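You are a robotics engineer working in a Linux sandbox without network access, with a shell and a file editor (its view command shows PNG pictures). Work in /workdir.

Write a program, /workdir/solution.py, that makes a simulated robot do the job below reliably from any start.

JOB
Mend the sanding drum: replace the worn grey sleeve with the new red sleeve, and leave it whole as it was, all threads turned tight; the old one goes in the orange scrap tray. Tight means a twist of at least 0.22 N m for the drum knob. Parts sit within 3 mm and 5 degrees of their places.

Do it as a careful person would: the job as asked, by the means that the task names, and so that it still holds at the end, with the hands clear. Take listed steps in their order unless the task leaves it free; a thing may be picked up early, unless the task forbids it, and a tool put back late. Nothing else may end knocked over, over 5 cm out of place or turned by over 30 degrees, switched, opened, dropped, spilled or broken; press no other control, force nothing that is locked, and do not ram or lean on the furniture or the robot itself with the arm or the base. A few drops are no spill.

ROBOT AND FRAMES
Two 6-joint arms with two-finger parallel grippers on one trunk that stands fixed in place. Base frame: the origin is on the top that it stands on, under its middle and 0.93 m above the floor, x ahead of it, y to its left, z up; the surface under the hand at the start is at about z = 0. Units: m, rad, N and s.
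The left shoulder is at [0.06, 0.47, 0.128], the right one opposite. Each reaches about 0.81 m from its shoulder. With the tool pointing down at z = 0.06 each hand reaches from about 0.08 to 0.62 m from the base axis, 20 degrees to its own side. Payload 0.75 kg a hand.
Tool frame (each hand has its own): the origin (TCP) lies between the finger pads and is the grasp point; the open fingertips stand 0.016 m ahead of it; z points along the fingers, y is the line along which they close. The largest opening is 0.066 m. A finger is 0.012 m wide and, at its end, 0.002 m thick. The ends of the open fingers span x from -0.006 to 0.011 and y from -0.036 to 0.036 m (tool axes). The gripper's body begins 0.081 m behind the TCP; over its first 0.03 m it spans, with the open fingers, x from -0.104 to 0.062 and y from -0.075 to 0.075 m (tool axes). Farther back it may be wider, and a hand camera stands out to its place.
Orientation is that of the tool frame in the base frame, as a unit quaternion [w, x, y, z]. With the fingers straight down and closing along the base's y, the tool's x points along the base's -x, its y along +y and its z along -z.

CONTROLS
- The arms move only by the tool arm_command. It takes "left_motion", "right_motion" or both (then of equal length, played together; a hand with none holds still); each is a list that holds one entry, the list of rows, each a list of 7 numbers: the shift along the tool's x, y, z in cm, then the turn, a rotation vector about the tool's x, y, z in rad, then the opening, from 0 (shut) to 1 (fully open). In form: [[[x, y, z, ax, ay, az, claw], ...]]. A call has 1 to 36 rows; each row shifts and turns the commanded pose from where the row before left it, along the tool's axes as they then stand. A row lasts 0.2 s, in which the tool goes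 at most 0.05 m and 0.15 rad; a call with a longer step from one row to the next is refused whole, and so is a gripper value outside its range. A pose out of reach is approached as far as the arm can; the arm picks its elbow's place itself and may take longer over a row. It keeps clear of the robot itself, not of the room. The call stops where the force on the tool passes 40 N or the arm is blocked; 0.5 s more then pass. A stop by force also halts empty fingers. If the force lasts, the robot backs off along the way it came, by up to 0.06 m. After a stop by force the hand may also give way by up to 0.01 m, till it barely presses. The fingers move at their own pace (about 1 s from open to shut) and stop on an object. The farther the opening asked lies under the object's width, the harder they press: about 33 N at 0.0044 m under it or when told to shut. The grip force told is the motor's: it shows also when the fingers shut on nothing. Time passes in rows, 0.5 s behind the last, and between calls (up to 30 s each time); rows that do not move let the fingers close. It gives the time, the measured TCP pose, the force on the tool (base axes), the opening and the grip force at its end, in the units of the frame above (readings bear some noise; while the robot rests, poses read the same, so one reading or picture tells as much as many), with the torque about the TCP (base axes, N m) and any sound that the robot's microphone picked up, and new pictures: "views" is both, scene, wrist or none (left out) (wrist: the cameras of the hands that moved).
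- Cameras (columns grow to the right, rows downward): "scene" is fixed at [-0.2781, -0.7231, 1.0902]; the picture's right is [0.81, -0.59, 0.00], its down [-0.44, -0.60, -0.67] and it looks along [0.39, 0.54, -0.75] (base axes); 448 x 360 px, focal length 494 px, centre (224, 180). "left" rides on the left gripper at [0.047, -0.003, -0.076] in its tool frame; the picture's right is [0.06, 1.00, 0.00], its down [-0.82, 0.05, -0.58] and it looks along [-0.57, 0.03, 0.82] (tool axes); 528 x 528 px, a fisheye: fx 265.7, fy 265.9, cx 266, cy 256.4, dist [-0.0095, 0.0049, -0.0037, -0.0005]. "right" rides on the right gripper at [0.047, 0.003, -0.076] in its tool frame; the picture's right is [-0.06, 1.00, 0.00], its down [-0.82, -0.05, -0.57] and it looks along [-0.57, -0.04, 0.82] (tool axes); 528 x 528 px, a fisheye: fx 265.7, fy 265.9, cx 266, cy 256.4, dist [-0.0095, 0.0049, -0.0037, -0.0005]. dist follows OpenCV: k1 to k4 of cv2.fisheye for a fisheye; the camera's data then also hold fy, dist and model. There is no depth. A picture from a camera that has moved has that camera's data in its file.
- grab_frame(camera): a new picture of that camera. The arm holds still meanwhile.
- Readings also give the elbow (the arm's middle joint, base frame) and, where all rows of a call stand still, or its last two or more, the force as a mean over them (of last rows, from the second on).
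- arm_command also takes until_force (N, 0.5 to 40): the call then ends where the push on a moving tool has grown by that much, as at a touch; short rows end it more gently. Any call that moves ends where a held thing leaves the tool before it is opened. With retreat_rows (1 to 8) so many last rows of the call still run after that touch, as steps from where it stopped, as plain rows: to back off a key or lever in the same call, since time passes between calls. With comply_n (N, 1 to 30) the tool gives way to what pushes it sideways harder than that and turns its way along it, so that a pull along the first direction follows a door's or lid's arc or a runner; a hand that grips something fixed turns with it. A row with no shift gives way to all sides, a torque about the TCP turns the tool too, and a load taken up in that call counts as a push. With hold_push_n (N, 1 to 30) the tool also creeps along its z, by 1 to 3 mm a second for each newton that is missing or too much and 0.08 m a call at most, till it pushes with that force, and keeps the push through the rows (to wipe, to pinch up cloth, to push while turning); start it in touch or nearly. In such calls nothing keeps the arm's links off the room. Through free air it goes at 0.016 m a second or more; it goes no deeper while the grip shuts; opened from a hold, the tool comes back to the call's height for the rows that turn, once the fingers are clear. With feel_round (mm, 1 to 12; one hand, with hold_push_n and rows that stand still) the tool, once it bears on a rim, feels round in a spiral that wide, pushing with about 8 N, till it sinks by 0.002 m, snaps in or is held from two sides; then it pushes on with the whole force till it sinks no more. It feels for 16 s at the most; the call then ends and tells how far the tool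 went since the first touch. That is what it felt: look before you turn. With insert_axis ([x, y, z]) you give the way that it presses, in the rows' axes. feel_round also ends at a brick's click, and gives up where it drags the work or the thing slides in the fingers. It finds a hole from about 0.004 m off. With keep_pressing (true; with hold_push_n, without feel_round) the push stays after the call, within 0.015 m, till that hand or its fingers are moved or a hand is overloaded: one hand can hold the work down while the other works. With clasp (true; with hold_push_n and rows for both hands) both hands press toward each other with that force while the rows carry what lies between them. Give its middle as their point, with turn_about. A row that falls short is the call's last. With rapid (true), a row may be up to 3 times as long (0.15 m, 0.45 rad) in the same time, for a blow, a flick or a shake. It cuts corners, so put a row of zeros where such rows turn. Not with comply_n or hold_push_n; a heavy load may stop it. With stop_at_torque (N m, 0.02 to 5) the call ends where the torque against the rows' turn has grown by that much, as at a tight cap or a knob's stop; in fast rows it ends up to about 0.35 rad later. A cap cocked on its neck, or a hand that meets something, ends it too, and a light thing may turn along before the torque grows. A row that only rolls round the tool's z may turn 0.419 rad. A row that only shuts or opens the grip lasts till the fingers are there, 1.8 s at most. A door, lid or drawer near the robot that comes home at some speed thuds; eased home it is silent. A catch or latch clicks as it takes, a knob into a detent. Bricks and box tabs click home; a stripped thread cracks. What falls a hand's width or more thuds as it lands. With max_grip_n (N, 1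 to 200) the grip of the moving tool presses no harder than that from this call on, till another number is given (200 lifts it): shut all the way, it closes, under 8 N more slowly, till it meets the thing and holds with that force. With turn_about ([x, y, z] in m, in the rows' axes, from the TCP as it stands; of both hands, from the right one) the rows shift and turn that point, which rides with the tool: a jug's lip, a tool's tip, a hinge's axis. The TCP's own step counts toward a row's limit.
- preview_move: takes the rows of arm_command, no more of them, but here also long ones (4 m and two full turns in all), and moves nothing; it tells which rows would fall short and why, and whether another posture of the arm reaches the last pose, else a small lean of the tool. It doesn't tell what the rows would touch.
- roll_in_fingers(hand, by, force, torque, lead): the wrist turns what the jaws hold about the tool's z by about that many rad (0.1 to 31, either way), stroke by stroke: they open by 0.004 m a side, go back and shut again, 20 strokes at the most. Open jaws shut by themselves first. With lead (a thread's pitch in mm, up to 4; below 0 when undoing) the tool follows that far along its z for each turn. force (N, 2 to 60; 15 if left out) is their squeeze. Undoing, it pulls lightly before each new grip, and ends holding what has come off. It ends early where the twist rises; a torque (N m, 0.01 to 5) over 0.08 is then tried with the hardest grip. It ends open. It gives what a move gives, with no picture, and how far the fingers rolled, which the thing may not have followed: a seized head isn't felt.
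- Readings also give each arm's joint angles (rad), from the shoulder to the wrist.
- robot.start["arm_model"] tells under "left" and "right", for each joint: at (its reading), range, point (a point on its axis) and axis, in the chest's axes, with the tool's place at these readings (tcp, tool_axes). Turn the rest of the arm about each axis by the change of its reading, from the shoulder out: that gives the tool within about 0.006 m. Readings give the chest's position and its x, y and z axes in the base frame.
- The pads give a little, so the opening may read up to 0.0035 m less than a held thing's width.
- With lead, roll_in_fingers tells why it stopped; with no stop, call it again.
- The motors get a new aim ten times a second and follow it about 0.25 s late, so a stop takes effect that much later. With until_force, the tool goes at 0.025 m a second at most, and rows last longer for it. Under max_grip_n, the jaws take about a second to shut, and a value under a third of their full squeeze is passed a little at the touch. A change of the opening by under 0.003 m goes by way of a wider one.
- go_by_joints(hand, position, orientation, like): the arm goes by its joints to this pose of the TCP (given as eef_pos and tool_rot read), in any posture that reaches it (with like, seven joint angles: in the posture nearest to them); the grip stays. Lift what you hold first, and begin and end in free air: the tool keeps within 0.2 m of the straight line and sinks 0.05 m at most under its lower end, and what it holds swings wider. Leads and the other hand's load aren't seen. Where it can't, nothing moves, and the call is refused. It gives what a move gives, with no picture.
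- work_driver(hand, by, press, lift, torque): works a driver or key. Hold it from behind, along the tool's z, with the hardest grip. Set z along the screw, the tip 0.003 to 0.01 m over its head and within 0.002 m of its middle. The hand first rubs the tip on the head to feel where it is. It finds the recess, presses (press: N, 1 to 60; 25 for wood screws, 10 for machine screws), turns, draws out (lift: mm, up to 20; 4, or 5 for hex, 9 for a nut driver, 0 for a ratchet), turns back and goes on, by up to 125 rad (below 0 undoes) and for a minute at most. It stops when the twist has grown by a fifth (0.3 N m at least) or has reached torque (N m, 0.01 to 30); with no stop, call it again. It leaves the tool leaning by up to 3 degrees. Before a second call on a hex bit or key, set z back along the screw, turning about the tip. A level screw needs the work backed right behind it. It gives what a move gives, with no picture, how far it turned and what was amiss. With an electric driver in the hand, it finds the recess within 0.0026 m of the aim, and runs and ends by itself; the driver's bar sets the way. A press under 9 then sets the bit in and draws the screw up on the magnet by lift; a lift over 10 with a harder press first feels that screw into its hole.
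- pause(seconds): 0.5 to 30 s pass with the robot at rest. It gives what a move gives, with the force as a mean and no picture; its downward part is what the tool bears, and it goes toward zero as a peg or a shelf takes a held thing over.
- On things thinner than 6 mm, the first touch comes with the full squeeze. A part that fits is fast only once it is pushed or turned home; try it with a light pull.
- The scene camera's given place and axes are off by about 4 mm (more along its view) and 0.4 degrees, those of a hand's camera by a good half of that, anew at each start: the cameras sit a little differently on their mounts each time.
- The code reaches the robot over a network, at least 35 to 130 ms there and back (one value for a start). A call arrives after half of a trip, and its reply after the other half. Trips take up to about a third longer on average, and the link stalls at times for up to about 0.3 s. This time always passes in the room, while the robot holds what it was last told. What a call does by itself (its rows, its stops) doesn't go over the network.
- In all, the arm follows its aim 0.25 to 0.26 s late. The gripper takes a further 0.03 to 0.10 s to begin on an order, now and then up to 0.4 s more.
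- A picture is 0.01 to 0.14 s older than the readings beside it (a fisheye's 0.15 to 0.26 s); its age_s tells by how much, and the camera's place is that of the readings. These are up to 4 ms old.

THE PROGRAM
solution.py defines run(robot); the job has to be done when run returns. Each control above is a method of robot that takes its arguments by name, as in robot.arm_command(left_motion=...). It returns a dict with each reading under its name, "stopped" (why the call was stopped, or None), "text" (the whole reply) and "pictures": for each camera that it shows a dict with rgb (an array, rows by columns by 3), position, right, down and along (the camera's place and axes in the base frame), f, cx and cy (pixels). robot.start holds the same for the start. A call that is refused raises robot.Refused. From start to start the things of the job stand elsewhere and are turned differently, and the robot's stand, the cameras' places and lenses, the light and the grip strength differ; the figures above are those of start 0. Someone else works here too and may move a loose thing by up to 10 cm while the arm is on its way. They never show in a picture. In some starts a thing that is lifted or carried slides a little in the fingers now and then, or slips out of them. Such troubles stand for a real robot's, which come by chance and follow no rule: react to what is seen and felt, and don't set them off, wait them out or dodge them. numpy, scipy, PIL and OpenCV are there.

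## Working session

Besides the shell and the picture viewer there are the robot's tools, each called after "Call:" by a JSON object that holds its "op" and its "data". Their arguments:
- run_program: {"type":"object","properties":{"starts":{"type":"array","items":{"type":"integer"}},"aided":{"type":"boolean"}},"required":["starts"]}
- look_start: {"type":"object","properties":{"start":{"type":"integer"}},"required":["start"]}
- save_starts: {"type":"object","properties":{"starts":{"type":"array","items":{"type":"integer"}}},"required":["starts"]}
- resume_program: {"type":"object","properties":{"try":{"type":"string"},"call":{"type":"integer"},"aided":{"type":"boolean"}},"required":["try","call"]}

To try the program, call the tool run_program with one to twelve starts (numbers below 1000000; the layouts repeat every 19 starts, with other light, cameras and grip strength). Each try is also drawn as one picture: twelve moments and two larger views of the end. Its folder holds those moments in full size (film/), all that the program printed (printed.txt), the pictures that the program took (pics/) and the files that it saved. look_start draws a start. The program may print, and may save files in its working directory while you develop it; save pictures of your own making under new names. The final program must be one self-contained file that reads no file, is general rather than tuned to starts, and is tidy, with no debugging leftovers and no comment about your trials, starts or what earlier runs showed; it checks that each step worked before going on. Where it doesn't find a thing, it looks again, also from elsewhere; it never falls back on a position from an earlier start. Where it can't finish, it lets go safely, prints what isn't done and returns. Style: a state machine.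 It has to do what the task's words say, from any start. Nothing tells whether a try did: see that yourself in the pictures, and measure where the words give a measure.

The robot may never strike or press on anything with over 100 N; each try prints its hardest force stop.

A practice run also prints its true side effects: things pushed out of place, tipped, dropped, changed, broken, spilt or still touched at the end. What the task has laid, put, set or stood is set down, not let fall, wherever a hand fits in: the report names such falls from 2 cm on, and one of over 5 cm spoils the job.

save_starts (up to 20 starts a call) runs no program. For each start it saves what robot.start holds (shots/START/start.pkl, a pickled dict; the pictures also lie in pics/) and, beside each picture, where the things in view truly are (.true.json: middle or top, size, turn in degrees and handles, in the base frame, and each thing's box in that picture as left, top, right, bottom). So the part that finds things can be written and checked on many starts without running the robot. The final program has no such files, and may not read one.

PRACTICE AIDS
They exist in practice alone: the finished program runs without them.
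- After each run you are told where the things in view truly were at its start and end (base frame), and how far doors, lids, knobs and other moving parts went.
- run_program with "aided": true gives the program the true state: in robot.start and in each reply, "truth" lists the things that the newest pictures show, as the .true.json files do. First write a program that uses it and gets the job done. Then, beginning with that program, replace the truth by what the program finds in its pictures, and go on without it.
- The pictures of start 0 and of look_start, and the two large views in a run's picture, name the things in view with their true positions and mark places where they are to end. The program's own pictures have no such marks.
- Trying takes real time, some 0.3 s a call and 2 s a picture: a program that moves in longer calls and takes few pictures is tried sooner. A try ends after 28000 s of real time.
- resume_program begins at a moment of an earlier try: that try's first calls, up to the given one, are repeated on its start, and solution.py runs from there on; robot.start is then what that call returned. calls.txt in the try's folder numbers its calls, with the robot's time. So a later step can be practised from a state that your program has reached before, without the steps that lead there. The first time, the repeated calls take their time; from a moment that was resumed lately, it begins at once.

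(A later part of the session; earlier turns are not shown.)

```bash
cd /workdir && sed -n '168,235p;784,1000p' runs/016_start0/log.txt | cut -c1-215
```

```text
== fetch red t=312 real=340
      jaws 0.066 0.0661 p [332.6, 451.4, 288.4]
  [34] t318 l n 219 p [128.7, 5.2, 205.7] ax [0.9 1.2] yaw 1 off [6.2, -1.2, 1.1] [ 2.4 -0.2 -4.9] o 0.0661 F [-1.2, 10.3, -3.7] elb 1.11
      sight stand 0.75 {'blue': 0.89, 'black': 0.73} x1.00 [276.1, -2.2, 10.8] tilt 0 err [0.1, 0.0, -0.7] T[0.277, 0.001, 0.079] -51.0 tilt 0
      sight red 0.88 {'tan': 0.72} x1.00 [127.6, 6.9, 10.7] tilt 0 err [-0.1, 0.1, -0.3] T[0.129, 0.009, 0.03] 23.0 tilt 0
      sight yellow 0.72 {'yellow': 0.85, 'tan': 0.72} x1.00 [173.5, 198.0, 11.3] tilt 0 err [0.3, 0.5, 0.3] T[0.173, 0.2, 0.03] -48.0 tilt 0
  [35] t321 l n 132 p [130.2, 5.6, 73.0] ax [-0.5 -0. ] yaw -1 off [7.2, -1.2, 0.2] [ 2.1 -0.4 -5.9] o 0.0661 F [-0.3, -1.4, 2.6] elb 1.48
      sight red 0.89 {'red': 0.68, 'tan': 0.74} x1.00 [127.9, 5.2, 11.0] tilt 0 err [0.2, -1.6, 0.0] T[0.129, 0.009, 0.03] 23.0 tilt 0
      jaws 0 0.0502 p [130.4, 5.5, 46.8]
== lift red t=331 real=356
  [36] t333 l n 110 p [129.9, 6.2, 59.6] ax [0.1 0.1] yaw 0 off [6.9, -1.4, -0.1] [ 2.  -0.2 -5.9] o 0.0502 F [-0.5, -0.7, -3.8] elb 1.503
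      held red 0.95 {'red': 0.66, 'tan': 0.8} x0.81 [127.6, 6.3, 24.2] tilt 0 err [0.9, -1.6, 0.2] T[0.128, 0.01, 0.043] 23.0 tilt 0 in tool [2.4, 0.1, 35.4]
== deliver red t=333 real=359
  [37] t340 l n 112 p [275.4, -2.3, 223.1] ax [ 0.5 -0.7] yaw 1 off [6.0, -3.1, 0.9] [ 2.4 -0.3 -4.3] o 0.0502 F [-5.5, 11.4, -6.5] elb 0.66
      held red 0.94 {'red': 0.64, 'tan': 0.74} x0.81 [273.2, -2.7, 187.7] tilt 1 err [0.5, 0.8, 0.7] T[0.274, 0.0, 0.206] 24.0 tilt 1 in tool [2.4, 0.1, 35.3]
      sight stand 0.82 {'blue': 0.84, 'black': 0.67} x0.89 [276.2, -2.6, 11.4] tilt 0 err [0.3, -0.1, -0.1] T[0.277, 0.001, 0.079] -51.0 tilt 0
== fit red t=340 real=367
  [38] t344 l n 61 p [279.6, -3.9, 163.7] ax [ 0.4 -0.2] yaw 0 off [6.6, -2.6, 0.1] [ 2.5 -0.3 -4.8] o 0.0502 F [3.6, -8.1, 1.0] elb 0.922
      held red 0.97 {'red': 0.65, 'tan': 0.78} x0.81 [277.5, -3.9, 128.4] tilt 0 err [0.8, -0.5, 0.4] T[0.278, 0.0, 0.147] 22.0 tilt 0 in tool [2.4, 0.1, 35.3]
      sight stand 0.77 {'blue': 0.9, 'black': 0.42} x0.88 [276.7, -3.0, 10.7] tilt 0 err [0.8, -0.6, -0.8] T[0.277, 0.001, 0.079] -51.0 tilt 0
      offset [1.1, -1.0, 117.7]
  [39] t347 l n 56 p [280.2, -4.8, 158.5] ax [ 0.7 -1. ] yaw 0 off [6.5, -2.9, 0.3] [ 2.6 -0.3 -4.9] o 0.0502 F [0.9, -3.0, -0.2] elb 0.96
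      held red 0.99 {'red': 0.65, 'tan': 0.76} x0.81 [278.1, -5.2, 123.2] tilt 1 err [0.4, -0.6, 0.2] T[0.279, -0.001, 0.142] 22.0 tilt 1 in tool [2.5, 0.1, 35.3]
      sight stand 0.84 {'blue': 0.88, 'black': 0.46} x0.90 [276.2, -3.3, 10.5] tilt 0 err [0.4, -1.0, -1.0] T[0.277, 0.001, 0.079] -51.0 tilt 0
      offset [2.2, -1.9, 112.7]
  [40] t352 l n 58 p [278.9, -3.7, 159.6] ax [ 0.4 -0.2] yaw 0 off [6.9, -2.7, 0.3] [ 2.5 -0.2 -4.8] o 0.0502 F [2.2, -1.5, -2.4] elb 0.946
      held red 0.97 {'red': 0.65, 'tan': 0.77} x0.81 [276.7, -3.7, 124.2] tilt 0 err [1.1, -0.4, 0.2] T[0.277, 0.0, 0.143] 23.0 tilt 0 in tool [2.4, 0.1, 35.3]
      sight stand 0.82 {'blue': 0.85, 'black': 0.31} x0.86 [276.3, -3.3, 10.8] tilt 0 err [0.5, -1.0, -0.7] T[0.277, 0.001, 0.079] -51.0 tilt 0
      offset [0.7, -0.4, 113.4]
  [41] t354 l n 51 p [279.3, -4.2, 152.6] ax [ 0.4 -0.2] yaw 0 off [7.1, -2.6, 0.5] [ 2.4 -0.2 -4.8] o 0.0502 F [1.0, -0.7, 4.0] elb 0.97
      held red 0.95 {'red': 0.66, 'tan': 0.71} x0.81 [277.2, -4.2, 117.2] tilt 0 err [1.5, -0.8, 0.2] T[0.277, 0.0, 0.136] 23.0 tilt 0 in tool [2.4, 0.1, 35.3]
      sight stand 0.84 {'blue': 0.92, 'black': 0.36} x0.85 [276.4, -3.4, 10.6] tilt 0 err [0.9, -1.1, -0.9] T[0.277, 0.001, 0.079] -51.0 tilt 0
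      offset [0.6, -0.7, 106.6]
  [42] t359 l n 0 p [279.2, -4.3, 85.3] ax [ 0.6 -0.5] yaw 0 off [7.1, -2.6, 0.5] [ 2.4 -0.2 -4.8] o 0.0502 F [1.4, 1.0, 3.6] elb 1.161
## Trouble in fit: the red does not sit right in the fingers
== recover red t=359 real=397
  [43] t359 l n 0 p [279.2, -4.3, 85.3] ax [ 0.6 -0.5] yaw 0 off [7.1, -2.6, 0.5] [ 2.4 -0.2 -4.8] o 0.0502 F [1.4, 1.0, 3.6] elb 1.161
      jaws 0.066 0.0664 p [278.3, -4.4, 83.0]
== survey red t=368 real=410
  [44] t371 l n 239 p [229.3, 172.0, 292.4] ax [ 0.6 -0.5] yaw 0 off [5.1, -2.3, 1.6] [ 2.7 -0.4 -4.6] o 0.0664 F [3.2, -6.5, 2.8] elb 1.428
      SEARCH stand 0.86 {'blue': 0.82} x0.94 [274.9, -3.0, 12.0] tilt 0 err [-0.7, -0.6, 0.5] T[0.277, 0.001, 0.079] -51.0 tilt 0
      stack []
      sight stand 0.85 {'blue': 0.83, 'black': 0.52} x0.97 [275.0, -3.3, 11.2] tilt 0 err [-0.7, -0.7, -0.3] T[0.277, 0.001, 0.079] -51.0 tilt 0
      sight grey 0.84 {'grey': 0.48, 'tan': 0.35} x0.78 [205.3, -201.4, 15.7] tilt 0 err [1.3, -0.7, 0.7] T[0.207, -0.198, 0.034] -48.0 tilt 0
      sight yellow 0.72 {'tan': 0.43} x1.00 [172.9, 197.2, 10.4] tilt 0 err [-0.3, -0.2, -0.6] T[0.173, 0.2, 0.03] -48.0 tilt 0
      sight washer 0.82 {'steel': 0.33} x1.00 [335.2, -196.9, 11.6] tilt 0 err [1.1, -0.1, 0.6] T[0.337, -0.193, 0.017] -48.0 tilt 0
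      sight knob 0.98 {'black': 0.74, 'brass': 0.46} x1.00 [269.6, 204.8, 10.9] tilt 0 err [-0.7, 0.1, -0.6] T[0.27, 0.208, 0.023] 120.0 tilt 0
      SEARCH red None
  [45] t380 r n 237 p [229.5, -127.9, 286.9] ax [ 0.9 -1.1] yaw 0 off [-0.7, 2.4, 1.7] [-1.3  0.1  1.6] o 0.0658 F [-2.8, -8.0, -6.2] elb 1.244
      sight stand 0.85 {'blue': 0.78, 'black': 0.46} x0.90 [276.2, -1.7, 10.8] tilt 0 err [0.3, 0.8, -0.7] T[0.277, 0.001, 0.079] -51.0 tilt 0
      sight tray 0.94 {'orange': 0.53, 'not orange': 0.86} x1.00 [205.1, -200.2, 13.3] tilt 0 err [0.1, 1.5, 2.3] T[0.208, -0.199, 0.025] -86.0 tilt 0
      sight grey 0.75 {'tan': 0.45} x1.00 [205.8, -201.1, 14.9] tilt 0 err [1.7, -0.3, -0.1] T[0.207, -0.198, 0.034] -48.0 tilt 0
      sight washer 0.70 {'steel': 0.69} x1.00 [335.1, -196.4, 11.1] tilt 0 err [1.0, 0.4, 0.1] T[0.337, -0.193, 0.017] -48.0 tilt 0
      sight knob 0.83 {'black': 0.62, 'brass': 0.29} x1.00 [269.5, 206.2, 10.9] tilt 0 err [-0.8, 1.4, -0.6] T[0.27, 0.208, 0.023] 120.0 tilt 0
      SEARCH red None
  [46] t382 r n 182 p [332.2, -147.4, 290.4] ax [-0.5  0.2] yaw 0 off [-0.8, 1.6, 1.9] [-1.1  0.2  1.4] o 0.0658 F [-6.5, -6.0, -6.4] elb 1.016
      sight stand 0.80 {'blue': 0.67, 'black': 0.41} x1.00 [276.6, -1.3, 11.0] tilt 0 err [0.8, 1.2, -0.5] T[0.277, 0.001, 0.079] -51.0 tilt 0
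      sight tray 0.84 {'orange': 0.48, 'not orange': 1.0} x0.88 [206.7, -200.7, 12.1] tilt 0 err [1.6, 1.1, 1.1] T[0.208, -0.199, 0.025] -86.0 tilt 0
      sight grey 0.87 {'tan': 0.19} x1.00 [204.8, -200.2, 15.6] tilt 0 err [0.8, 0.5, 0.6] T[0.207, -0.198, 0.034] -48.0 tilt 0
      sight washer 0.83 {'steel': 0.85} x1.00 [335.0, -195.8, 10.2] tilt 0 err [0.9, 1.0, -0.8] T[0.337, -0.193, 0.017] -48.0 tilt 0
      sight knob 0.78 {'black': 0.58, 'brass': 0.28} x0.89 [269.1, 206.0, 11.1] tilt 0 err [-1.1, 1.3, -0.4] T[0.27, 0.208, 0.023] 120.0 tilt 0
      SEARCH red None
  [47] t390 l n 186 p [332.6, 189.9, 287.0] ax [-0.1  0.5] yaw 0 off [4.8, -2.8, 2.0] [ 2.5 -0.3 -4.5] o 0.0664 F [-5.8, 6.2, -5.6] elb 1.225
      sight stand 0.81 {'blue': 0.72, 'black': 0.48} x1.00 [276.3, -3.1, 10.7] tilt 0 err [0.5, -0.7, -0.8] T[0.277, 0.001, 0.079] -51.0 tilt 0
      sight washer 0.85 {'steel': 0.5} x1.00 [336.4, -196.9, 11.7] tilt 0 err [2.3, -0.1, 0.7] T[0.337, -0.193, 0.017] -48.0 tilt 0
      sight knob 0.94 {'black': 0.53, 'brass': 0.45} x1.00 [269.2, 204.8, 10.8] tilt 0 err [-1.0, 0.1, -0.7] T[0.27, 0.208, 0.023] 120.0 tilt 0
      SEARCH red None
  [48] t394 l n 257 p [190.2, 119.0, 290.0] ax [0.5 0.4] yaw 0 off [6.7, -1.5, 1.9] [ 2.4 -0.3 -4.6] o 0.0664 F [-0.4, 4.8, -3.4] elb 1.302
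== recover red t=851 real=955
      jaws 0.066 0.0664 p [239.8, 35.5, 285.8]
== survey red t=854 real=957
  [124] t856 l n 233 p [232.9, 172.3, 290.0] ax [0.  0.6] yaw 0 off [5.5, -2.0, 1.9] [ 2.5 -0.4 -4.7] o 0.0664 F [2.9, -6.1, 4.1] elb 1.417
      SEARCH stand 0.83 {'blue': 0.83} x0.92 [275.5, -2.8, 11.8] tilt 0 err [-0.1, -0.2, 0.3] T[0.277, 0.001, 0.079] -51.0 tilt 0
      stack ['red']
      sight stand 0.84 {'blue': 0.87, 'black': 0.68, 'red': 0.85} x0.97 [275.8, -3.0, 11.3] tilt 0 err [0.0, -0.8, -0.2] T[0.277, 0.001, 0.079] -51.0 tilt 0
      sight grey 0.83 {'grey': 0.47, 'tan': 0.35} x0.69 [205.7, -201.7, 15.4] tilt 0 err [1.7, -1.0, 0.4] T[0.207, -0.198, 0.034] -48.0 tilt 0
      sight yellow 0.71 {'tan': 0.44} x1.00 [173.0, 197.2, 10.2] tilt 0 err [-0.2, -0.3, -0.8] T[0.173, 0.2, 0.03] -48.0 tilt 0
      sight washer 0.86 {'steel': 0.3} x1.00 [335.5, -197.0, 11.8] tilt 0 err [1.4, -0.2, 0.8] T[0.337, -0.193, 0.017] -48.0 tilt 0
      sight knob 1.00 {'black': 0.73, 'brass': 0.44} x1.00 [269.6, 204.9, 11.1] tilt 0 err [-0.7, 0.1, -0.4] T[0.27, 0.208, 0.023] 120.0 tilt 0
== plan red t=856 real=961
      leg yellow left c0.0 lean 0.0 [0. 0.] stand
== fetch yellow t=856 real=961
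      jaws 0.066 0.0664 p [232.8, 172.6, 289.9]
  [125] t860 l n 186 p [177.7, 199.0, 215.1] ax [ 0.4 -0.3] yaw -1 off [5.5, -0.0, 1.5] [ 2.5 -0.4 -5.2] o 0.0664 F [3.2, -4.7, 2.0] elb 1.868
      sight yellow 0.74 {'tan': 0.7} x1.00 [173.2, 196.9, 10.6] tilt 0 err [0.0, -0.6, -0.4] T[0.173, 0.2, 0.03] -48.0 tilt 0
      sight knob 0.98 {'black': 0.78, 'brass': 0.57} x1.00 [270.4, 204.7, 10.0] tilt 0 err [0.1, 0.0, -1.5] T[0.27, 0.208, 0.023] 120.0 tilt 0
  [126] t863 l n 116 p [174.8, 196.9, 73.1] ax [ 0.  -0.3] yaw -1 off [5.2, -0.6, 0.9] [ 2.  -0.3 -6.3] o 0.0664 F [0.5, -1.5, 2.1] elb 2.206
      sight yellow 0.87 {'yellow': 0.79, 'tan': 0.77} x1.00 [173.4, 196.8, 10.9] tilt 0 err [0.2, -0.6, -0.1] T[0.173, 0.2, 0.03] -48.0 tilt 0
      jaws 0 0.0502 p [175.9, 196.8, 50.0]
== lift yellow t=868 real=974
  [127] t870 l n 90 p [175.8, 196.6, 65.9] ax [ 0.1 -0.5] yaw 1 off [4.9, -0.4, 0.6] [ 2.1 -0.4 -6.2] o 0.0502 F [1.4, -1.2, -4.1] elb 2.218
      held yellow 0.92 {'yellow': 0.82, 'tan': 0.81} x0.82 [173.5, 196.4, 27.2] tilt 0 err [-0.8, 0.0, 0.2] T[0.174, 0.199, 0.046] -48.0 tilt 0 in tool [2.4, 0.1, 38.6]
== deliver yellow t=870 real=978
  [128] t879 l n 87 p [275.6, -3.8, 212.2] ax [0.2 0.2] yaw 1 off [2.9, -0.8, 0.9] [ 2.1 -0.6 -4.4] o 0.0502 F [-5.4, 12.3, -5.1] elb 0.625
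      held yellow 0.94 {'yellow': 0.8, 'tan': 0.75} x0.82 [273.2, -3.6, 173.6] tilt 0 err [1.6, 3.6, 0.6] T[0.273, -0.004, 0.192] -47.0 tilt 1 in tool [2.5, 0.1, 38.6]
      sight stand 0.82 {'blue': 0.81, 'black': 0.51, 'tan': 0.44} x0.88 [277.2, -0.5, 11.0] tilt 0 err [1.5, 2.4, -0.5] T[0.277, 0.001, 0.079] -51.0 tilt 0
== fit yellow t=879 real=990
  [129] t882 l n 59 p [279.1, -1.9, 165.6] ax [ 0.1 -0.1] yaw -1 off [3.6, -2.4, 0.8] [ 2.2 -0.5 -5.1] o 0.0502 F [2.1, -7.9, -0.1] elb 0.895
      held yellow 0.94 {'yellow': 0.81, 'tan': 0.77} x0.82 [276.7, -1.7, 127.1] tilt 0 err [0.0, 2.6, 1.1] T[0.278, -0.001, 0.145] -49.0 tilt 0 in tool [2.5, 0.1, 38.5]
      sight stand 0.84 {'blue': 0.9, 'black': 0.14, 'tan': 0.5} x0.87 [275.6, -1.2, 11.0] tilt 0 err [-0.0, 1.6, -0.5] T[0.277, 0.001, 0.079] -51.0 tilt 0
      offset [1.1, -1.3, 116.1]
  [130] t884 l n 61 p [278.9, -0.7, 164.6] ax [ 0.1 -0.1] yaw 0 off [4.5, -2.1, 0.9] [ 2.2 -0.4 -5.3] o 0.0502 F [6.8, -12.0, 2.2] elb 0.922
      held yellow 0.95 {'yellow': 0.8, 'tan': 0.76} x0.82 [276.5, -0.6, 125.9] tilt 0 err [0.9, 1.7, 0.9] T[0.277, 0.001, 0.144] -48.0 tilt 0 in tool [2.5, 0.1, 38.6]
      sight stand 0.86 {'blue': 0.84, 'black': 0.15, 'tan': 0.54} x0.86 [275.9, -1.6, 11.0] tilt 0 err [0.2, 1.0, -0.5] T[0.277, 0.001, 0.079] -51.0 tilt 0
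      offset [0.8, 0.5, 115.0]
  [131] t886 l n 54 p [279.2, -0.2, 156.5] ax [ 0.  -0.3] yaw 0 off [4.7, -1.6, 0.4] [ 2.2 -0.3 -5.1] o 0.0502 F [5.1, -11.2, 3.5] elb 0.96
      held yellow 0.92 {'yellow': 0.8, 'tan': 0.71} x0.82 [276.7, -0.3, 118.0] tilt 0 err [1.1, 2.1, 1.0] T[0.277, 0.001, 0.136] -48.0 tilt 0 in tool [2.5, 0.1, 38.5]
      sight stand 0.86 {'blue': 0.85, 'black': 0.21} x0.84 [275.9, -1.7, 11.0] tilt 0 err [0.6, 1.0, -0.5] T[0.277, 0.001, 0.079] -51.0 tilt 0
      offset [0.3, 0.9, 107.0]
  [132] t890 l n 28 p [278.9, -0.6, 125.8] ax [-0.2 -0.5] yaw 0 off [4.9, -2.0, 0.6] [ 2.2 -0.3 -5.3] o 0.0502 F [0.3, 0.9, 0.8] elb 1.061
      held yellow 0.71 {'yellow': 0.83, 'tan': 0.08} x0.82 [276.2, -0.9, 87.1] tilt 1 err [0.7, 1.6, 1.1] T[0.277, 0.001, 0.105] -48.0 tilt 0 in tool [2.5, 0.0, 38.7]
      sight stand 0.76 {'blue': 0.87, 'black': 0.72, 'red': 0.64} x0.72 [275.9, -1.7, 11.4] tilt 0 err [0.1, 0.8, -0.1] T[0.277, 0.001, 0.079] -51.0 tilt 0
      offset [0.5, 0.5, 75.7]
      jaws 0.066 0.0662 p [278.9, -0.8, 125.3]
  [133] t894 l n 129 p [277.4, -0.7, 216.2] ax [ 0.1 -0.6] yaw 1 off [5.1, -2.8, 0.5] [ 2.4 -0.5 -4.5] o 0.0662 F [-5.9, 12.5, -6.1] elb 0.682
      sight stand 0.82 {'blue': 0.88, 'black': 0.54, 'tan': 0.43} x1.00 [276.3, -1.8, 11.1] tilt 0 err [0.4, 0.9, -0.4] T[0.277, 0.001, 0.079] -51.0 tilt 0
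== plan yellow t=894 real=1015
      leg washer right c0.0 lean 0.0 [0. 0.] stand
== fetch washer t=899 real=1018
      jaws 0.042 0.042 p [332.7, -453.6, 291.7]
  [134] t903 r n 143 p [340.2, -199.7, 215.3] ax [-0.   0.2] yaw 0 off [-2.6, 0.4, 2.4] [-1.1  0.1  1.7] o 0.042 F [-4.7, -4.6, -2.9] elb 1.489
      sight washer 0.93 {'steel': 0.89} x1.00 [335.1, -195.2, 8.9] tilt 0 err [1.0, 1.6, -2.1] T[0.337, -0.193, 0.017] -48.0 tilt 0
  [135] t906 r n 41 p [336.5, -196.2, 45.7] ax [-0.5 -0.4] yaw 1 off [-2.1, 1.1, 1.8] [-1.   0.2  2.1] o 0.042 F [0.5, 0.1, 3.3] elb 1.854
      sight washer 0.86 {'steel': 0.78} x0.92 [334.6, -194.9, 12.0] tilt 0 err [0.5, 1.9, 1.0] T[0.337, -0.193, 0.017] -48.0 tilt 0
      jaws 0 0.0246 p [334.9, -195.3, 32.8]
== lift washer t=914 real=1033
  [136] t915 r n 40 p [334.5, -193.9, 44.6] ax [-0.6 -0.1] yaw 0 off [-2.2, 1.2, 1.7] [-0.9  0.2  2. ] o 0.0246 F [0.7, -0.5, -5.4] elb 1.855
      held washer 0.96 {'steel': 0.62} x0.72 [334.0, -194.0, 24.0] tilt 1 err [-0.1, 1.8, 1.0] T[0.337, -0.192, 0.029] -48.0 tilt 0 in tool [0.2, -0.0, 20.6]
== deliver washer t=915 real=1036
  [137] t924 r n 114 p [274.9, 0.5, 216.1] ax [ 0.6 -0.1] yaw 0 off [-0.3, 2.3, 0.4] [-1.1  0.1  1.5] o 0.0246 F [-4.8, -12.8, -5.9] elb 0.639
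      held washer 0.92 {'steel': 0.64} x0.72 [275.0, 0.3, 195.3] tilt 1 err [1.3, 1.7, 0.3] T[0.275, 0.002, 0.201] -49.0 tilt 1 in tool [0.1, -0.1, 20.8]
== fit washer t=924 real=1046
  [138] t928 r n 69 p [277.1, -2.1, 172.2] ax [0.3 0.1] yaw 0 off [-0.1, 1.9, 0.2] [-1.3  0.1  1.7] o 0.0246 F [5.9, 12.6, 2.3] elb 0.894
      held washer 0.95 {'steel': 0.62} x0.72 [277.2, -2.2, 151.4] tilt 0 err [0.5, 2.2, 0.4] T[0.278, -0.001, 0.157] -48.0 tilt 0 in tool [0.0, -0.1, 20.9]
      sight stand 0.89 {'blue': 0.88, 'black': 0.04, 'tan': 0.37, 'yellow': 0.78} x0.61 [276.2, -1.3, 11.7] tilt 1 err [0.7, 1.7, 0.2] T[0.277, 0.001, 0.079] -51.0 tilt 0
      offset [0.8, -2.3, 139.6]
  [139] t933 r n 46 p [275.4, -1.7, 168.7] ax [-0.5 -0. ] yaw 0 off [-1.4, 2.6, 0.6] [-1.1  0.2  1.5] o 0.0246 F [5.6, 11.6, 1.9] elb 0.885
      held washer 0.97 {'steel': 0.62} x0.72 [275.2, -1.8, 147.8] tilt 0 err [-0.4, 0.6, 0.8] T[0.277, 0.001, 0.153] -48.0 tilt 0 in tool [0.0, -0.1, 20.9]
      sight stand 0.89 {'blue': 0.86, 'yellow': 0.8} x0.60 [274.8, -1.9, 11.1] tilt 0 err [-0.5, 0.8, -0.4] T[0.277, 0.001, 0.079] -51.0 tilt 0
      offset [-0.4, -0.8, 136.7]
  [140] t936 r n 50 p [275.9, -1.8, 155.6] ax [-0.3 -0.2] yaw 0 off [-0.7, 1.9, 0.3] [-1.2  0.1  1.6] o 0.0246 F [6.1, 14.3, 2.6] elb 0.935
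      held washer 0.86 {'steel': 0.61} x0.72 [275.7, -2.0, 134.9] tilt 1 err [1.1, 1.4, -0.2] T[0.276, 0.0, 0.141] -48.0 tilt 0 in tool [0.1, -0.2, 20.8]
      sight stand 0.88 {'blue': 0.87, 'yellow': 0.79} x0.61 [275.7, -1.8, 11.1] tilt 0 err [0.2, 0.8, -0.4] T[0.277, 0.001, 0.079] -51.0 tilt 0
      offset [-0.2, -0.8, 123.8]
  [141] t938 r n 50 p [276.1, -1.8, 144.6] ax [0.1 0.9] yaw 0 off [-0.6, 1.7, 0.3] [-1.2  0.1  1.6] o 0.0246 F [5.5, 10.8, 5.0] elb 1.009
      held washer 0.78 {'steel': 0.55} x0.72 [276.2, -1.9, 123.5] tilt 0 err [0.6, 1.5, 0.5] T[0.277, 0.0, 0.129] -48.0 tilt 1 in tool [-0.1, -0.4, 21.1]
      sight stand 0.82 {'blue': 0.84, 'red': 0.69, 'yellow': 0.81} x0.59 [275.8, -1.6, 11.5] tilt 0 err [0.2, 0.8, -0.0] T[0.277, 0.001, 0.079] -51.0 tilt 0
      offset [0.3, -0.4, 112.1]
      jaws 0.042 0.0418 p [275.9, -2.0, 144.9]
  [142] t943 r n 124 p [275.0, -2.5, 217.4] ax [0.4 1. ] yaw 0 off [-1.0, 1.9, 0.4] [-1.2  0.1  1.5] o 0.0418 F [-6.6, -12.5, -6.6] elb 0.691
      sight stand 0.79 {'blue': 0.82, 'steel': 0.85} x1.00 [276.2, -2.1, 12.0] tilt 0 err [0.2, 0.3, 0.5] T[0.277, 0.001, 0.079] -51.0 tilt 0
== plan washer t=943 real=1074
      leg knob left c0.0 lean 0.0 [0. 0.] stand
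== fetch knob t=947 real=1077
      jaws 0.056 0.0562 p [333.9, 453.6, 287.6]
  [143] t952 l n 98 p [272.0, 206.3, 211.8] ax [-0.1  0.8] yaw -1 off [4.9, -1.2, 1.9] [ 2.4 -0.4 -5.1] o 0.0562 F [-3.2, 5.1, -2.5] elb 1.717
      sight knob 0.99 {'black': 0.78, 'brass': 0.58} x1.00 [269.9, 204.6, 9.9] tilt 0 err [-0.4, -0.2, -1.6] T[0.27, 0.208, 0.023] 120.0 tilt 0
  [144] t954 l n 68 p [268.8, 202.7, 57.7] ax [-0.8  0.1] yaw -1 off [5.5, -2.2, 1.3] [ 1.9 -0.1 -5.9] o 0.0562 F [1.0, 0.0, 3.1] elb 2.066
      sight knob 0.96 {'black': 0.89, 'brass': 0.8} x1.00 [270.5, 204.0, 10.2] tilt 0 err [0.2, -0.8, -1.3] T[0.27, 0.208, 0.023] 120.0 tilt 0
      jaws 0 0.0343 p [270.1, 203.1, 39.5]
== lift knob t=959 real=1088
  [145] t961 l n 52 p [271.0, 201.7, 54.2] ax [ 0.  -0.3] yaw 0 off [5.3, -2.3, 1.1] [ 1.9 -0.  -6. ] o 0.0343 F [-0.3, 0.9, -5.2] elb 2.075
      held knob 0.97 {'black': 0.87, 'brass': 0.82} x0.83 [272.3, 201.6, 25.2] tilt 0 err [0.1, -1.1, -0.3] T[0.272, 0.206, 0.037] 120.0 tilt 0 in tool [-1.3, 0.1, 28.9]
== deliver knob t=961 real=1092
  [146] t970 l n 178 p [276.6, -3.0, 211.1] ax [0.4 0.4] yaw 75 off [5.3, -2.0, 0.0] [ 2.  -0.3 -4.4] o 0.0343 F [-5.4, 12.4, -6.4] elb 0.675
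      held knob 0.99 {'black': 0.62, 'brass': 0.76} x0.83 [277.1, -1.1, 181.9] tilt 1 err [1.4, 2.1, -0.6] T[0.277, 0.0, 0.194] -165.0 tilt 1 in tool [-1.7, 0.2, 29.2]
      sight stand 0.79 {'blue': 0.68, 'steel': 0.57} x0.90 [276.3, -0.7, 10.3] tilt 0 err [0.7, 1.5, -1.2] T[0.277, 0.001, 0.079] -51.0 tilt 0
== fit knob t=970 real=1103
  [147] t973 l n 173 p [275.7, -2.5, 179.1] ax [ 0.6 -0.3] yaw 74 off [5.3, -2.1, 0.1] [ 2.1 -0.1 -4.9] o 0.0343 F [4.8, -10.5, 0.8] elb 0.88
      held knob 0.97 {'black': 0.59, 'brass': 0.76} x0.83 [276.3, -1.1, 150.0] tilt 0 err [0.6, 1.3, -1.5] T[0.277, 0.001, 0.163] -166.0 tilt 0 in tool [-1.6, 0.1, 29.1]
      sight stand 0.85 {'blue': 0.7, 'yellow': 0.71, 'steel': 0.45} x0.72 [276.2, -1.3, 10.4] tilt 0 err [0.5, 0.8, -1.1] T[0.277, 0.001, 0.079] -51.0 tilt 0
      offset [0.2, 0.6, 139.6]
  [148] t976 l n 172 p [275.6, -2.5, 170.5] ax [ 0.4 -0.4] yaw 74 off [5.5, -2.3, -0.2] [ 2.2 -0.2 -4.8] o 0.0343 F [5.1, -12.7, 4.2] elb 0.916
      held knob 0.97 {'black': 0.6, 'brass': 0.73} x0.83 [276.1, -1.2, 141.5] tilt 0 err [0.4, 1.1, -1.0] T[0.277, 0.001, 0.154] -166.0 tilt 0 in tool [-1.5, 0.2, 29.0]
      sight stand 0.78 {'blue': 0.67, 'yellow': 0.73, 'steel': 0.43} x0.70 [276.1, -1.5, 10.5] tilt 0 err [0.4, 0.7, -1.0] T[0.277, 0.001, 0.079] -51.0 tilt 0
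      offset [0.1, 0.6, 131.0]
== screw knob t=976 real=1113
      roll 5.45 j6 -2.946 T 0.04 o 0.0343 p [276.2, -1.8, 169.9]
== screw knob t=980 real=1121
      jaws 0.056 0.0564 p [277.1, -1.9, 170.1]
      roll -5.38 j6 2.426 T 0.01 o 0.0564 p [277.7, -1.7, 170.5]
  [149] t986 l n 183 p [277.1, -1.4, 170.6] ax [ 0.6 -0.7] yaw 69 off [4.9, -2.7, -0.1] [ 2.3 -0.3 -5.2] o 0.0564 F [3.5, -7.8, 0.6] elb 0.927
      sight stand 0.82 {'blue': 0.68, 'yellow': 0.69, 'steel': 0.44} x1.00 [276.2, -0.9, 10.7] tilt 0 err [0.3, 1.3, -0.8] T[0.277, 0.001, 0.079] -50.0 tilt 0
      on knob 0.96 {'black': 0.83, 'brass': 0.8} x1.00 [276.0, -0.5, 140.4] tilt 0 err [0.4, 1.8, -1.1] T[0.277, 0.001, 0.153] -118.0 tilt 0 rise 5.4
      jaws 0.0362 0.0366 p [275.5, -2.3, 166.2]
      roll 5.24 j6 -2.939 T 0.07 o 0.0393 p [276.7, -2.1, 163.9]
== screw knob t=994 real=1138
      jaws 0.056 0.0555 p [276.2, -1.7, 163.9]
      roll -5.37 j6 2.421 T 0.01 o 0.0555 p [275.5, -2.1, 162.3]
  [150] t999 l n 179 p [275.9, -2.1, 162.5] ax [-0.3  0.3] yaw 69 off [5.1, -2.3, 0.1] [ 2.3 -0.3 -5.3] o 0.0555 F [1.2, -2.6, 2.0] elb 0.92
      sight stand 0.85 {'blue': 0.67, 'yellow': 0.69, 'steel': 0.46} x1.00 [276.1, -1.2, 10.7] tilt 0 err [0.5, 1.3, -0.8] T[0.277, 0.001, 0.079] -50.0 tilt 0
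      on knob 0.95 {'black': 0.84, 'brass': 0.79} x1.00 [276.0, -0.7, 139.9] tilt 0 err [0.4, 1.6, -0.6] T[0.277, 0.001, 0.152] 28.0 tilt 0 rise 4.9
      jaws 0.0362 0.0365 p [276.1, -1.7, 169.6]
      roll 5.69 j6 -2.937 T 0.07 o 0.0389 p [275.6, -1.8, 171.1]
== screw knob t=1008 real=1158
      jaws 0.056 0.0562 p [276.1, -1.3, 171.6]
      roll -5.37 j6 2.419 T 0.02 o 0.0562 p [276.0, -1.6, 172.2]
  [151] t1012 l n 182 p [275.5, -2.1, 172.3] ax [-0.  -0.6] yaw 69 off [5.3, -3.0, 0.2] [ 2.2 -0.4 -5.4] o 0.0562 F [1.0, -2.3, -0.8] elb 0.909
      sight stand 0.84 {'blue': 0.69, 'yellow': 0.7, 'steel': 0.5} x1.00 [275.7, -0.8, 10.7] tilt 0 err [-0.3, 1.4, -0.8] T[0.277, 0.001, 0.079] -51.0 tilt 0
      on knob 0.99 {'black': 0.76, 'brass': 0.8} x1.00 [275.5, -0.4, 138.7] tilt 0 err [-0.2, 1.9, -0.8] T[0.277, 0.001, 0.151] 101.0 tilt 0 rise 3.7
      jaws 0.0362 0.0365 p [275.2, -0.8, 166.5]
      roll 4.89 j6 -2.95 T 0.03 o 0.0365 p [275.1, -1.4, 164.9]
== screw knob t=1024 real=1183
      jaws 0.056 0.0558 p [274.7, -1.2, 164.9]
      roll -5.38 j6 2.421 T 0.02 o 0.0558 p [274.4, -1.3, 164.3]
  [152] t1029 l n 179 p [274.6, -0.7, 164.1] ax [0.  0.2] yaw 69 off [4.9, -2.6, 0.0] [ 2.3 -0.3 -5.2] o 0.0558 F [0.4, 1.1, 0.6] elb 0.932
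      sight stand 0.85 {'blue': 0.68, 'yellow': 0.71, 'steel': 0.43} x1.00 [275.6, -0.7, 10.4] tilt 0 err [-0.2, 1.7, -1.1] T[0.277, 0.001, 0.079] -51.0 tilt 0
      on knob 0.96 {'black': 0.84, 'brass': 0.8} x1.00 [275.4, -0.1, 137.8] tilt 0 err [-0.3, 2.2, -0.7] T[0.277, 0.001, 0.15] -172.0 tilt 0 rise 2.8
      jaws 0.0362 0.0366 p [275.2, -0.9, 167.7]
      roll 5.32 j6 -2.937 T 0.06 o 0.0398 p [274.9, -0.6, 167.3]
== screw knob t=1037 real=1205
      jaws 0.056 0.0558 p [275.0, -0.6, 168.0]
      roll -5.37 j6 2.423 T 0.02 o 0.0558 p [275.4, -1.1, 168.3]
  [153] t1042 l n 180 p [275.6, -1.2, 168.3] ax [-0.2  0. ] yaw 69 off [5.0, -2.5, 0.0] [ 2.2 -0.3 -5. ] o 0.0558 F [-1.8, 2.8, 0.0] elb 0.913
      sight stand 0.82 {'blue': 0.68, 'yellow': 0.69, 'steel': 0.48} x1.00 [275.6, -0.7, 10.7] tilt 0 err [-0.1, 1.6, -0.8] T[0.277, 0.001, 0.079] -51.0 tilt 0
      on knob 0.99 {'black': 0.81, 'brass': 0.8} x1.00 [275.6, -0.3, 136.8] tilt 0 err [-0.0, 2.0, -0.7] T[0.277, 0.001, 0.149] -87.0 tilt 0 rise 1.8
      jaws 0.0362 0.0358 p [275.1, -0.8, 164.6]
      roll 5.78 j6 -2.941 T 0.03 o 0.0361 p [275.6, -1.0, 163.1]
== screw knob t=1054 real=1232
      jaws 0.056 0.0562 p [276.0, -1.0, 164.5]
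      roll -5.38 j6 2.426 T 0.01 o 0.0562 p [276.9, -1.2, 160.8]
  [154] t1059 l n 178 p [276.8, -1.6, 160.9] ax [-0.2  0.7] yaw 70 off [5.3, -2.7, 0.1] [ 2.3 -0.3 -5.1] o 0.0562 F [1.1, -4.1, 2.6] elb 0.92
      sight stand 0.80 {'blue': 0.68, 'yellow': 0.7, 'steel': 0.39} x1.00 [275.5, -1.2, 10.7] tilt 0 err [-0.2, 1.2, -0.8] T[0.277, 0.001, 0.079] -51.0 tilt 0
      on knob 0.95 {'black': 0.8, 'brass': 0.78} x1.00 [275.5, -0.7, 135.8] tilt 0 err [-0.2, 1.6, -0.7] T[0.277, 0.001, 0.148] -54.0 tilt 0 rise 0.8
      jaws 0.0362 0.0366 p [275.0, -0.8, 165.2]
      roll 5.31 j6 -2.937 T 0.03 o 0.0387 p [274.5, -0.9, 165.9]
== screw knob t=1067 real=1258
      jaws 0.056 0.0559 p [273.6, 0.4, 166.7]
      roll -5.37 j6 2.419 T 0.01 o 0.0559 p [274.3, -0.2, 169.4]
  [155] t1072 l n 181 p [274.2, -0.2, 169.4] ax [ 0.2 -0.2] yaw 69 off [5.3, -2.8, 0.1] [ 2.3 -0.4 -5.1] o 0.0559 F [3.6, -8.8, 1.9] elb 0.934
      sight stand 0.90 {'blue': 0.68, 'yellow': 0.73, 'steel': 0.49} x1.00 [274.1, -1.5, 10.3] tilt 0 err [0.7, 0.6, -1.2] T[0.275, 0.001, 0.079] -52.0 tilt 0
      on knob 0.95 {'black': 0.83, 'brass': 0.8} x1.00 [274.0, -0.9, 134.6] tilt 0 err [0.3, 1.4, -0.9] T[0.275, 0.001, 0.147] 19.0 tilt 0 rise -0.4
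      jaws 0.0362 0.0363 p [274.0, -2.3, 163.1]
   STOP stopped in row 16 (left hand): the torque grew by the amount asked; the commanded pose is now the measured one [1.4, -3.5, 4.0] 0.02
      roll 5.55 j6 -1.749 T 0.02 o 0.0362 p [273.9, -1.6, 162.5]
   STOP stopped in row 2 (left hand): the held thing left the tool; the commanded pose is now the measured one [-2.6, 3.1, -6.0] 0.03
      roll 1.2 j6 -1.751 T 0.03 o 0.0372 p [273.5, -1.3, 162.7]
   STOP stopped in row 3 (left hand): the torque grew by the amount asked; the commanded pose is now the measured one [0.8, 0.2, 0.3] 0.08
      roll 1.2 j6 -2.149 T 0.08 o 0.0363 p [276.6, -2.2, 162.5]
   STOP stopped in row 2 (left hand): the held thing left the tool; the commanded pose is now the measured one [-1.4, 2.4, 0.3] 0.03
      roll 0.8 j6 -2.189 T 0.03 o 0.0372 p [276.4, -2.3, 162.5]
   STOP stopped in row 2 (left hand): the torque grew by the amount asked; the commanded pose is now the measured one [0.8, -2.3, 1.6] 0.05
      roll 0.76 j6 -2.241 T 0.05 o 0.0431 p [276.4, -3.0, 162.6]
      roll 0.71 j6 -2.93 T 0.22 o 0.0376 p [271.7, -7.4, 163.2]
== screw knob t=1087 real=1296
      jaws 0.056 0.0563 p [275.5, -4.4, 162.5]
   TRUTH stand [0.264, 0.001, 0.079] 0 -> [0.283, -0.013, 0.094] 17
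   TRUTH red [0.264, 0.0, 0.066] 0 -> [0.281, -0.017, 0.081] 17
   TRUTH yellow [0.264, 0.0, 0.104] 0 -> [0.288, -0.007, 0.117] 17
   TRUTH washer [0.264, 0.0, 0.129] 0 -> [0.292, -0.001, 0.141] 17
   TRUTH knob [0.264, 0.001, 0.146] 0 -> [0.294, 0.003, 0.158] 17
      roll -5.37 j6 2.407 T 0.27 o 0.0561 p [260.5, -12.1, 173.4]
  [156] t1092 l n 174 p [260.7, -11.6, 173.3] ax [-0.4 -2. ] yaw 67 off [5.0, -2.5, 0.0] [ 2.3 -0.4 -5.1] o 0.0561 F [-4.5, -9.0, 8.9] elb 0.916
      sight stand None
## Trouble in screw: the stand is not where it was
== recover knob t=1092 real=1308
      jaws 0.056 0.0563 p [261.2, -11.3, 173.3]
   TRUTH stand [0.283, -0.013, 0.094] 17 -> [0.276, -0.033, 0.079] 0
   TRUTH red [0.282, -0.017, 0.082] 17 -> [0.276, -0.034, 0.066] 0
   TRUTH yellow [0.288, -0.007, 0.118] 17 -> [0.277, -0.033, 0.104] 0
   TRUTH washer [0.292, -0.001, 0.141] 17 -> [0.277, -0.033, 0.129] 0
   TRUTH knob [0.294, 0.004, 0.158] 17 -> [0.276, -0.033, 0.146] 0
== survey knob t=1096 real=1315
  [157] t1099 l n 251 p [232.0, 173.2, 296.5] ax [ 0.7 -1.2] yaw 1 off [5.6, -2.0, 1.9] [ 2.7 -0.6 -4.6] o 0.0561 F [4.0, -7.0, 4.2] elb 1.421
      SEARCH stand 0.88 {'blue': 0.8} x1.00 [274.2, -36.8, 11.5] tilt 0 err [-0.1, -0.2, 0.0] T[0.276, -0.033, 0.079] -16.0 tilt 0
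      on knob 0.90 {'black': 0.79, 'brass': 0.39} x1.00 [274.4, -37.3, 134.7] tilt 0 err [-0.0, -0.9, 0.2] T[0.276, -0.033, 0.146] 150.0 tilt 0 rise -0.3
      stack ['red', 'yellow', 'washer', 'knob']
      sight stand 0.93 {'blue': 0.79, 'red': 0.78, 'yellow': 0.87, 'steel': 0.47} x1.00 [274.3, -36.3, 12.8] tilt 0 err [0.3, -0.2, 1.3] T[0.276, -0.033, 0.079] -16.0 tilt 0
      sight tray 0.94 {'orange': 0.56, 'not orange': 0.55} x0.73 [205.7, -202.5, 10.3] tilt 0 err [0.7, -0.7, -0.7] T[0.208, -0.199, 0.025] -86.0 tilt 0
      sight grey 0.88 {'grey': 0.41, 'tan': 0.26} x0.82 [205.6, -201.7, 16.0] tilt 0 err [0.6, -1.0, 1.0] T[0.208, -0.198, 0.034] -48.0 tilt 0
== plan knob t=1099 real=1322
      leg knob right c0.0 lean 0.0 [0. 0.] stand
== screw knob t=1104 real=1327
      jaws 0.056 0.0558 p [332.6, -454.9, 287.0]
  [158] t1110 r n 110 p [275.5, -35.7, 208.6] ax [ 0.3 -0.9] yaw 0 off [-1.2, 1.6, 0.5] [-1.2  0.1  1.5] o 0.0558 F [-4.4, -11.3, -5.0] elb 0.956
      sight stand 0.90 {'blue': 0.83, 'steel': 0.77} x1.00 [275.0, -36.1, 11.3] tilt 0 err [1.2, 0.4, -0.2] T[0.276, -0.033, 0.079] -16.0 tilt 0
      sight tray 0.94 {'orange': 0.43, 'not orange': 0.73} x0.99 [205.9, -202.5, 9.5] tilt 0 err [0.9, -0.6, -1.5] T[0.208, -0.199, 0.025] -86.0 tilt 0
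      sight grey 0.84 {'grey': 0.4, 'tan': 0.3} x1.00 [205.5, -201.1, 14.9] tilt 0 err [0.5, -0.3, -0.1] T[0.208, -0.198, 0.034] -48.0 tilt 0
      roll -1.3 j6 -0.166 T 0.03 o 0.0558 p [276.0, -35.5, 208.9]
  [159] t1116 r n 169 p [278.1, -33.1, 202.1] ax [-0.9 -2.9] yaw -137 off [-2.2, 0.7, -0.0] [-0.9 -0.1  1.5] o 0.0558 F [-1.4, -4.4, -0.6] elb 0.878
      sight stand 0.87 {'blue': 0.66, 'yellow': 0.84, 'steel': 0.52} x1.00 [274.8, -37.3, 10.3] tilt 0 err [0.9, -1.0, -1.2] T[0.276, -0.033, 0.079] -16.0 tilt 0
      on knob 0.98 {'black': 0.93, 'brass': 0.76} x1.00 [274.5, -37.4, 133.3] tilt 0 err [0.2, -1.0, -1.2] T[0.276, -0.033, 0.146] 150.0 tilt 0 rise -1.7
## Trouble in screw: the fingers do not get down round the knob
== recover knob t=1126 real=1353
      jaws 0.056 0.0558 p [270.6, -28.6, 200.2]
```

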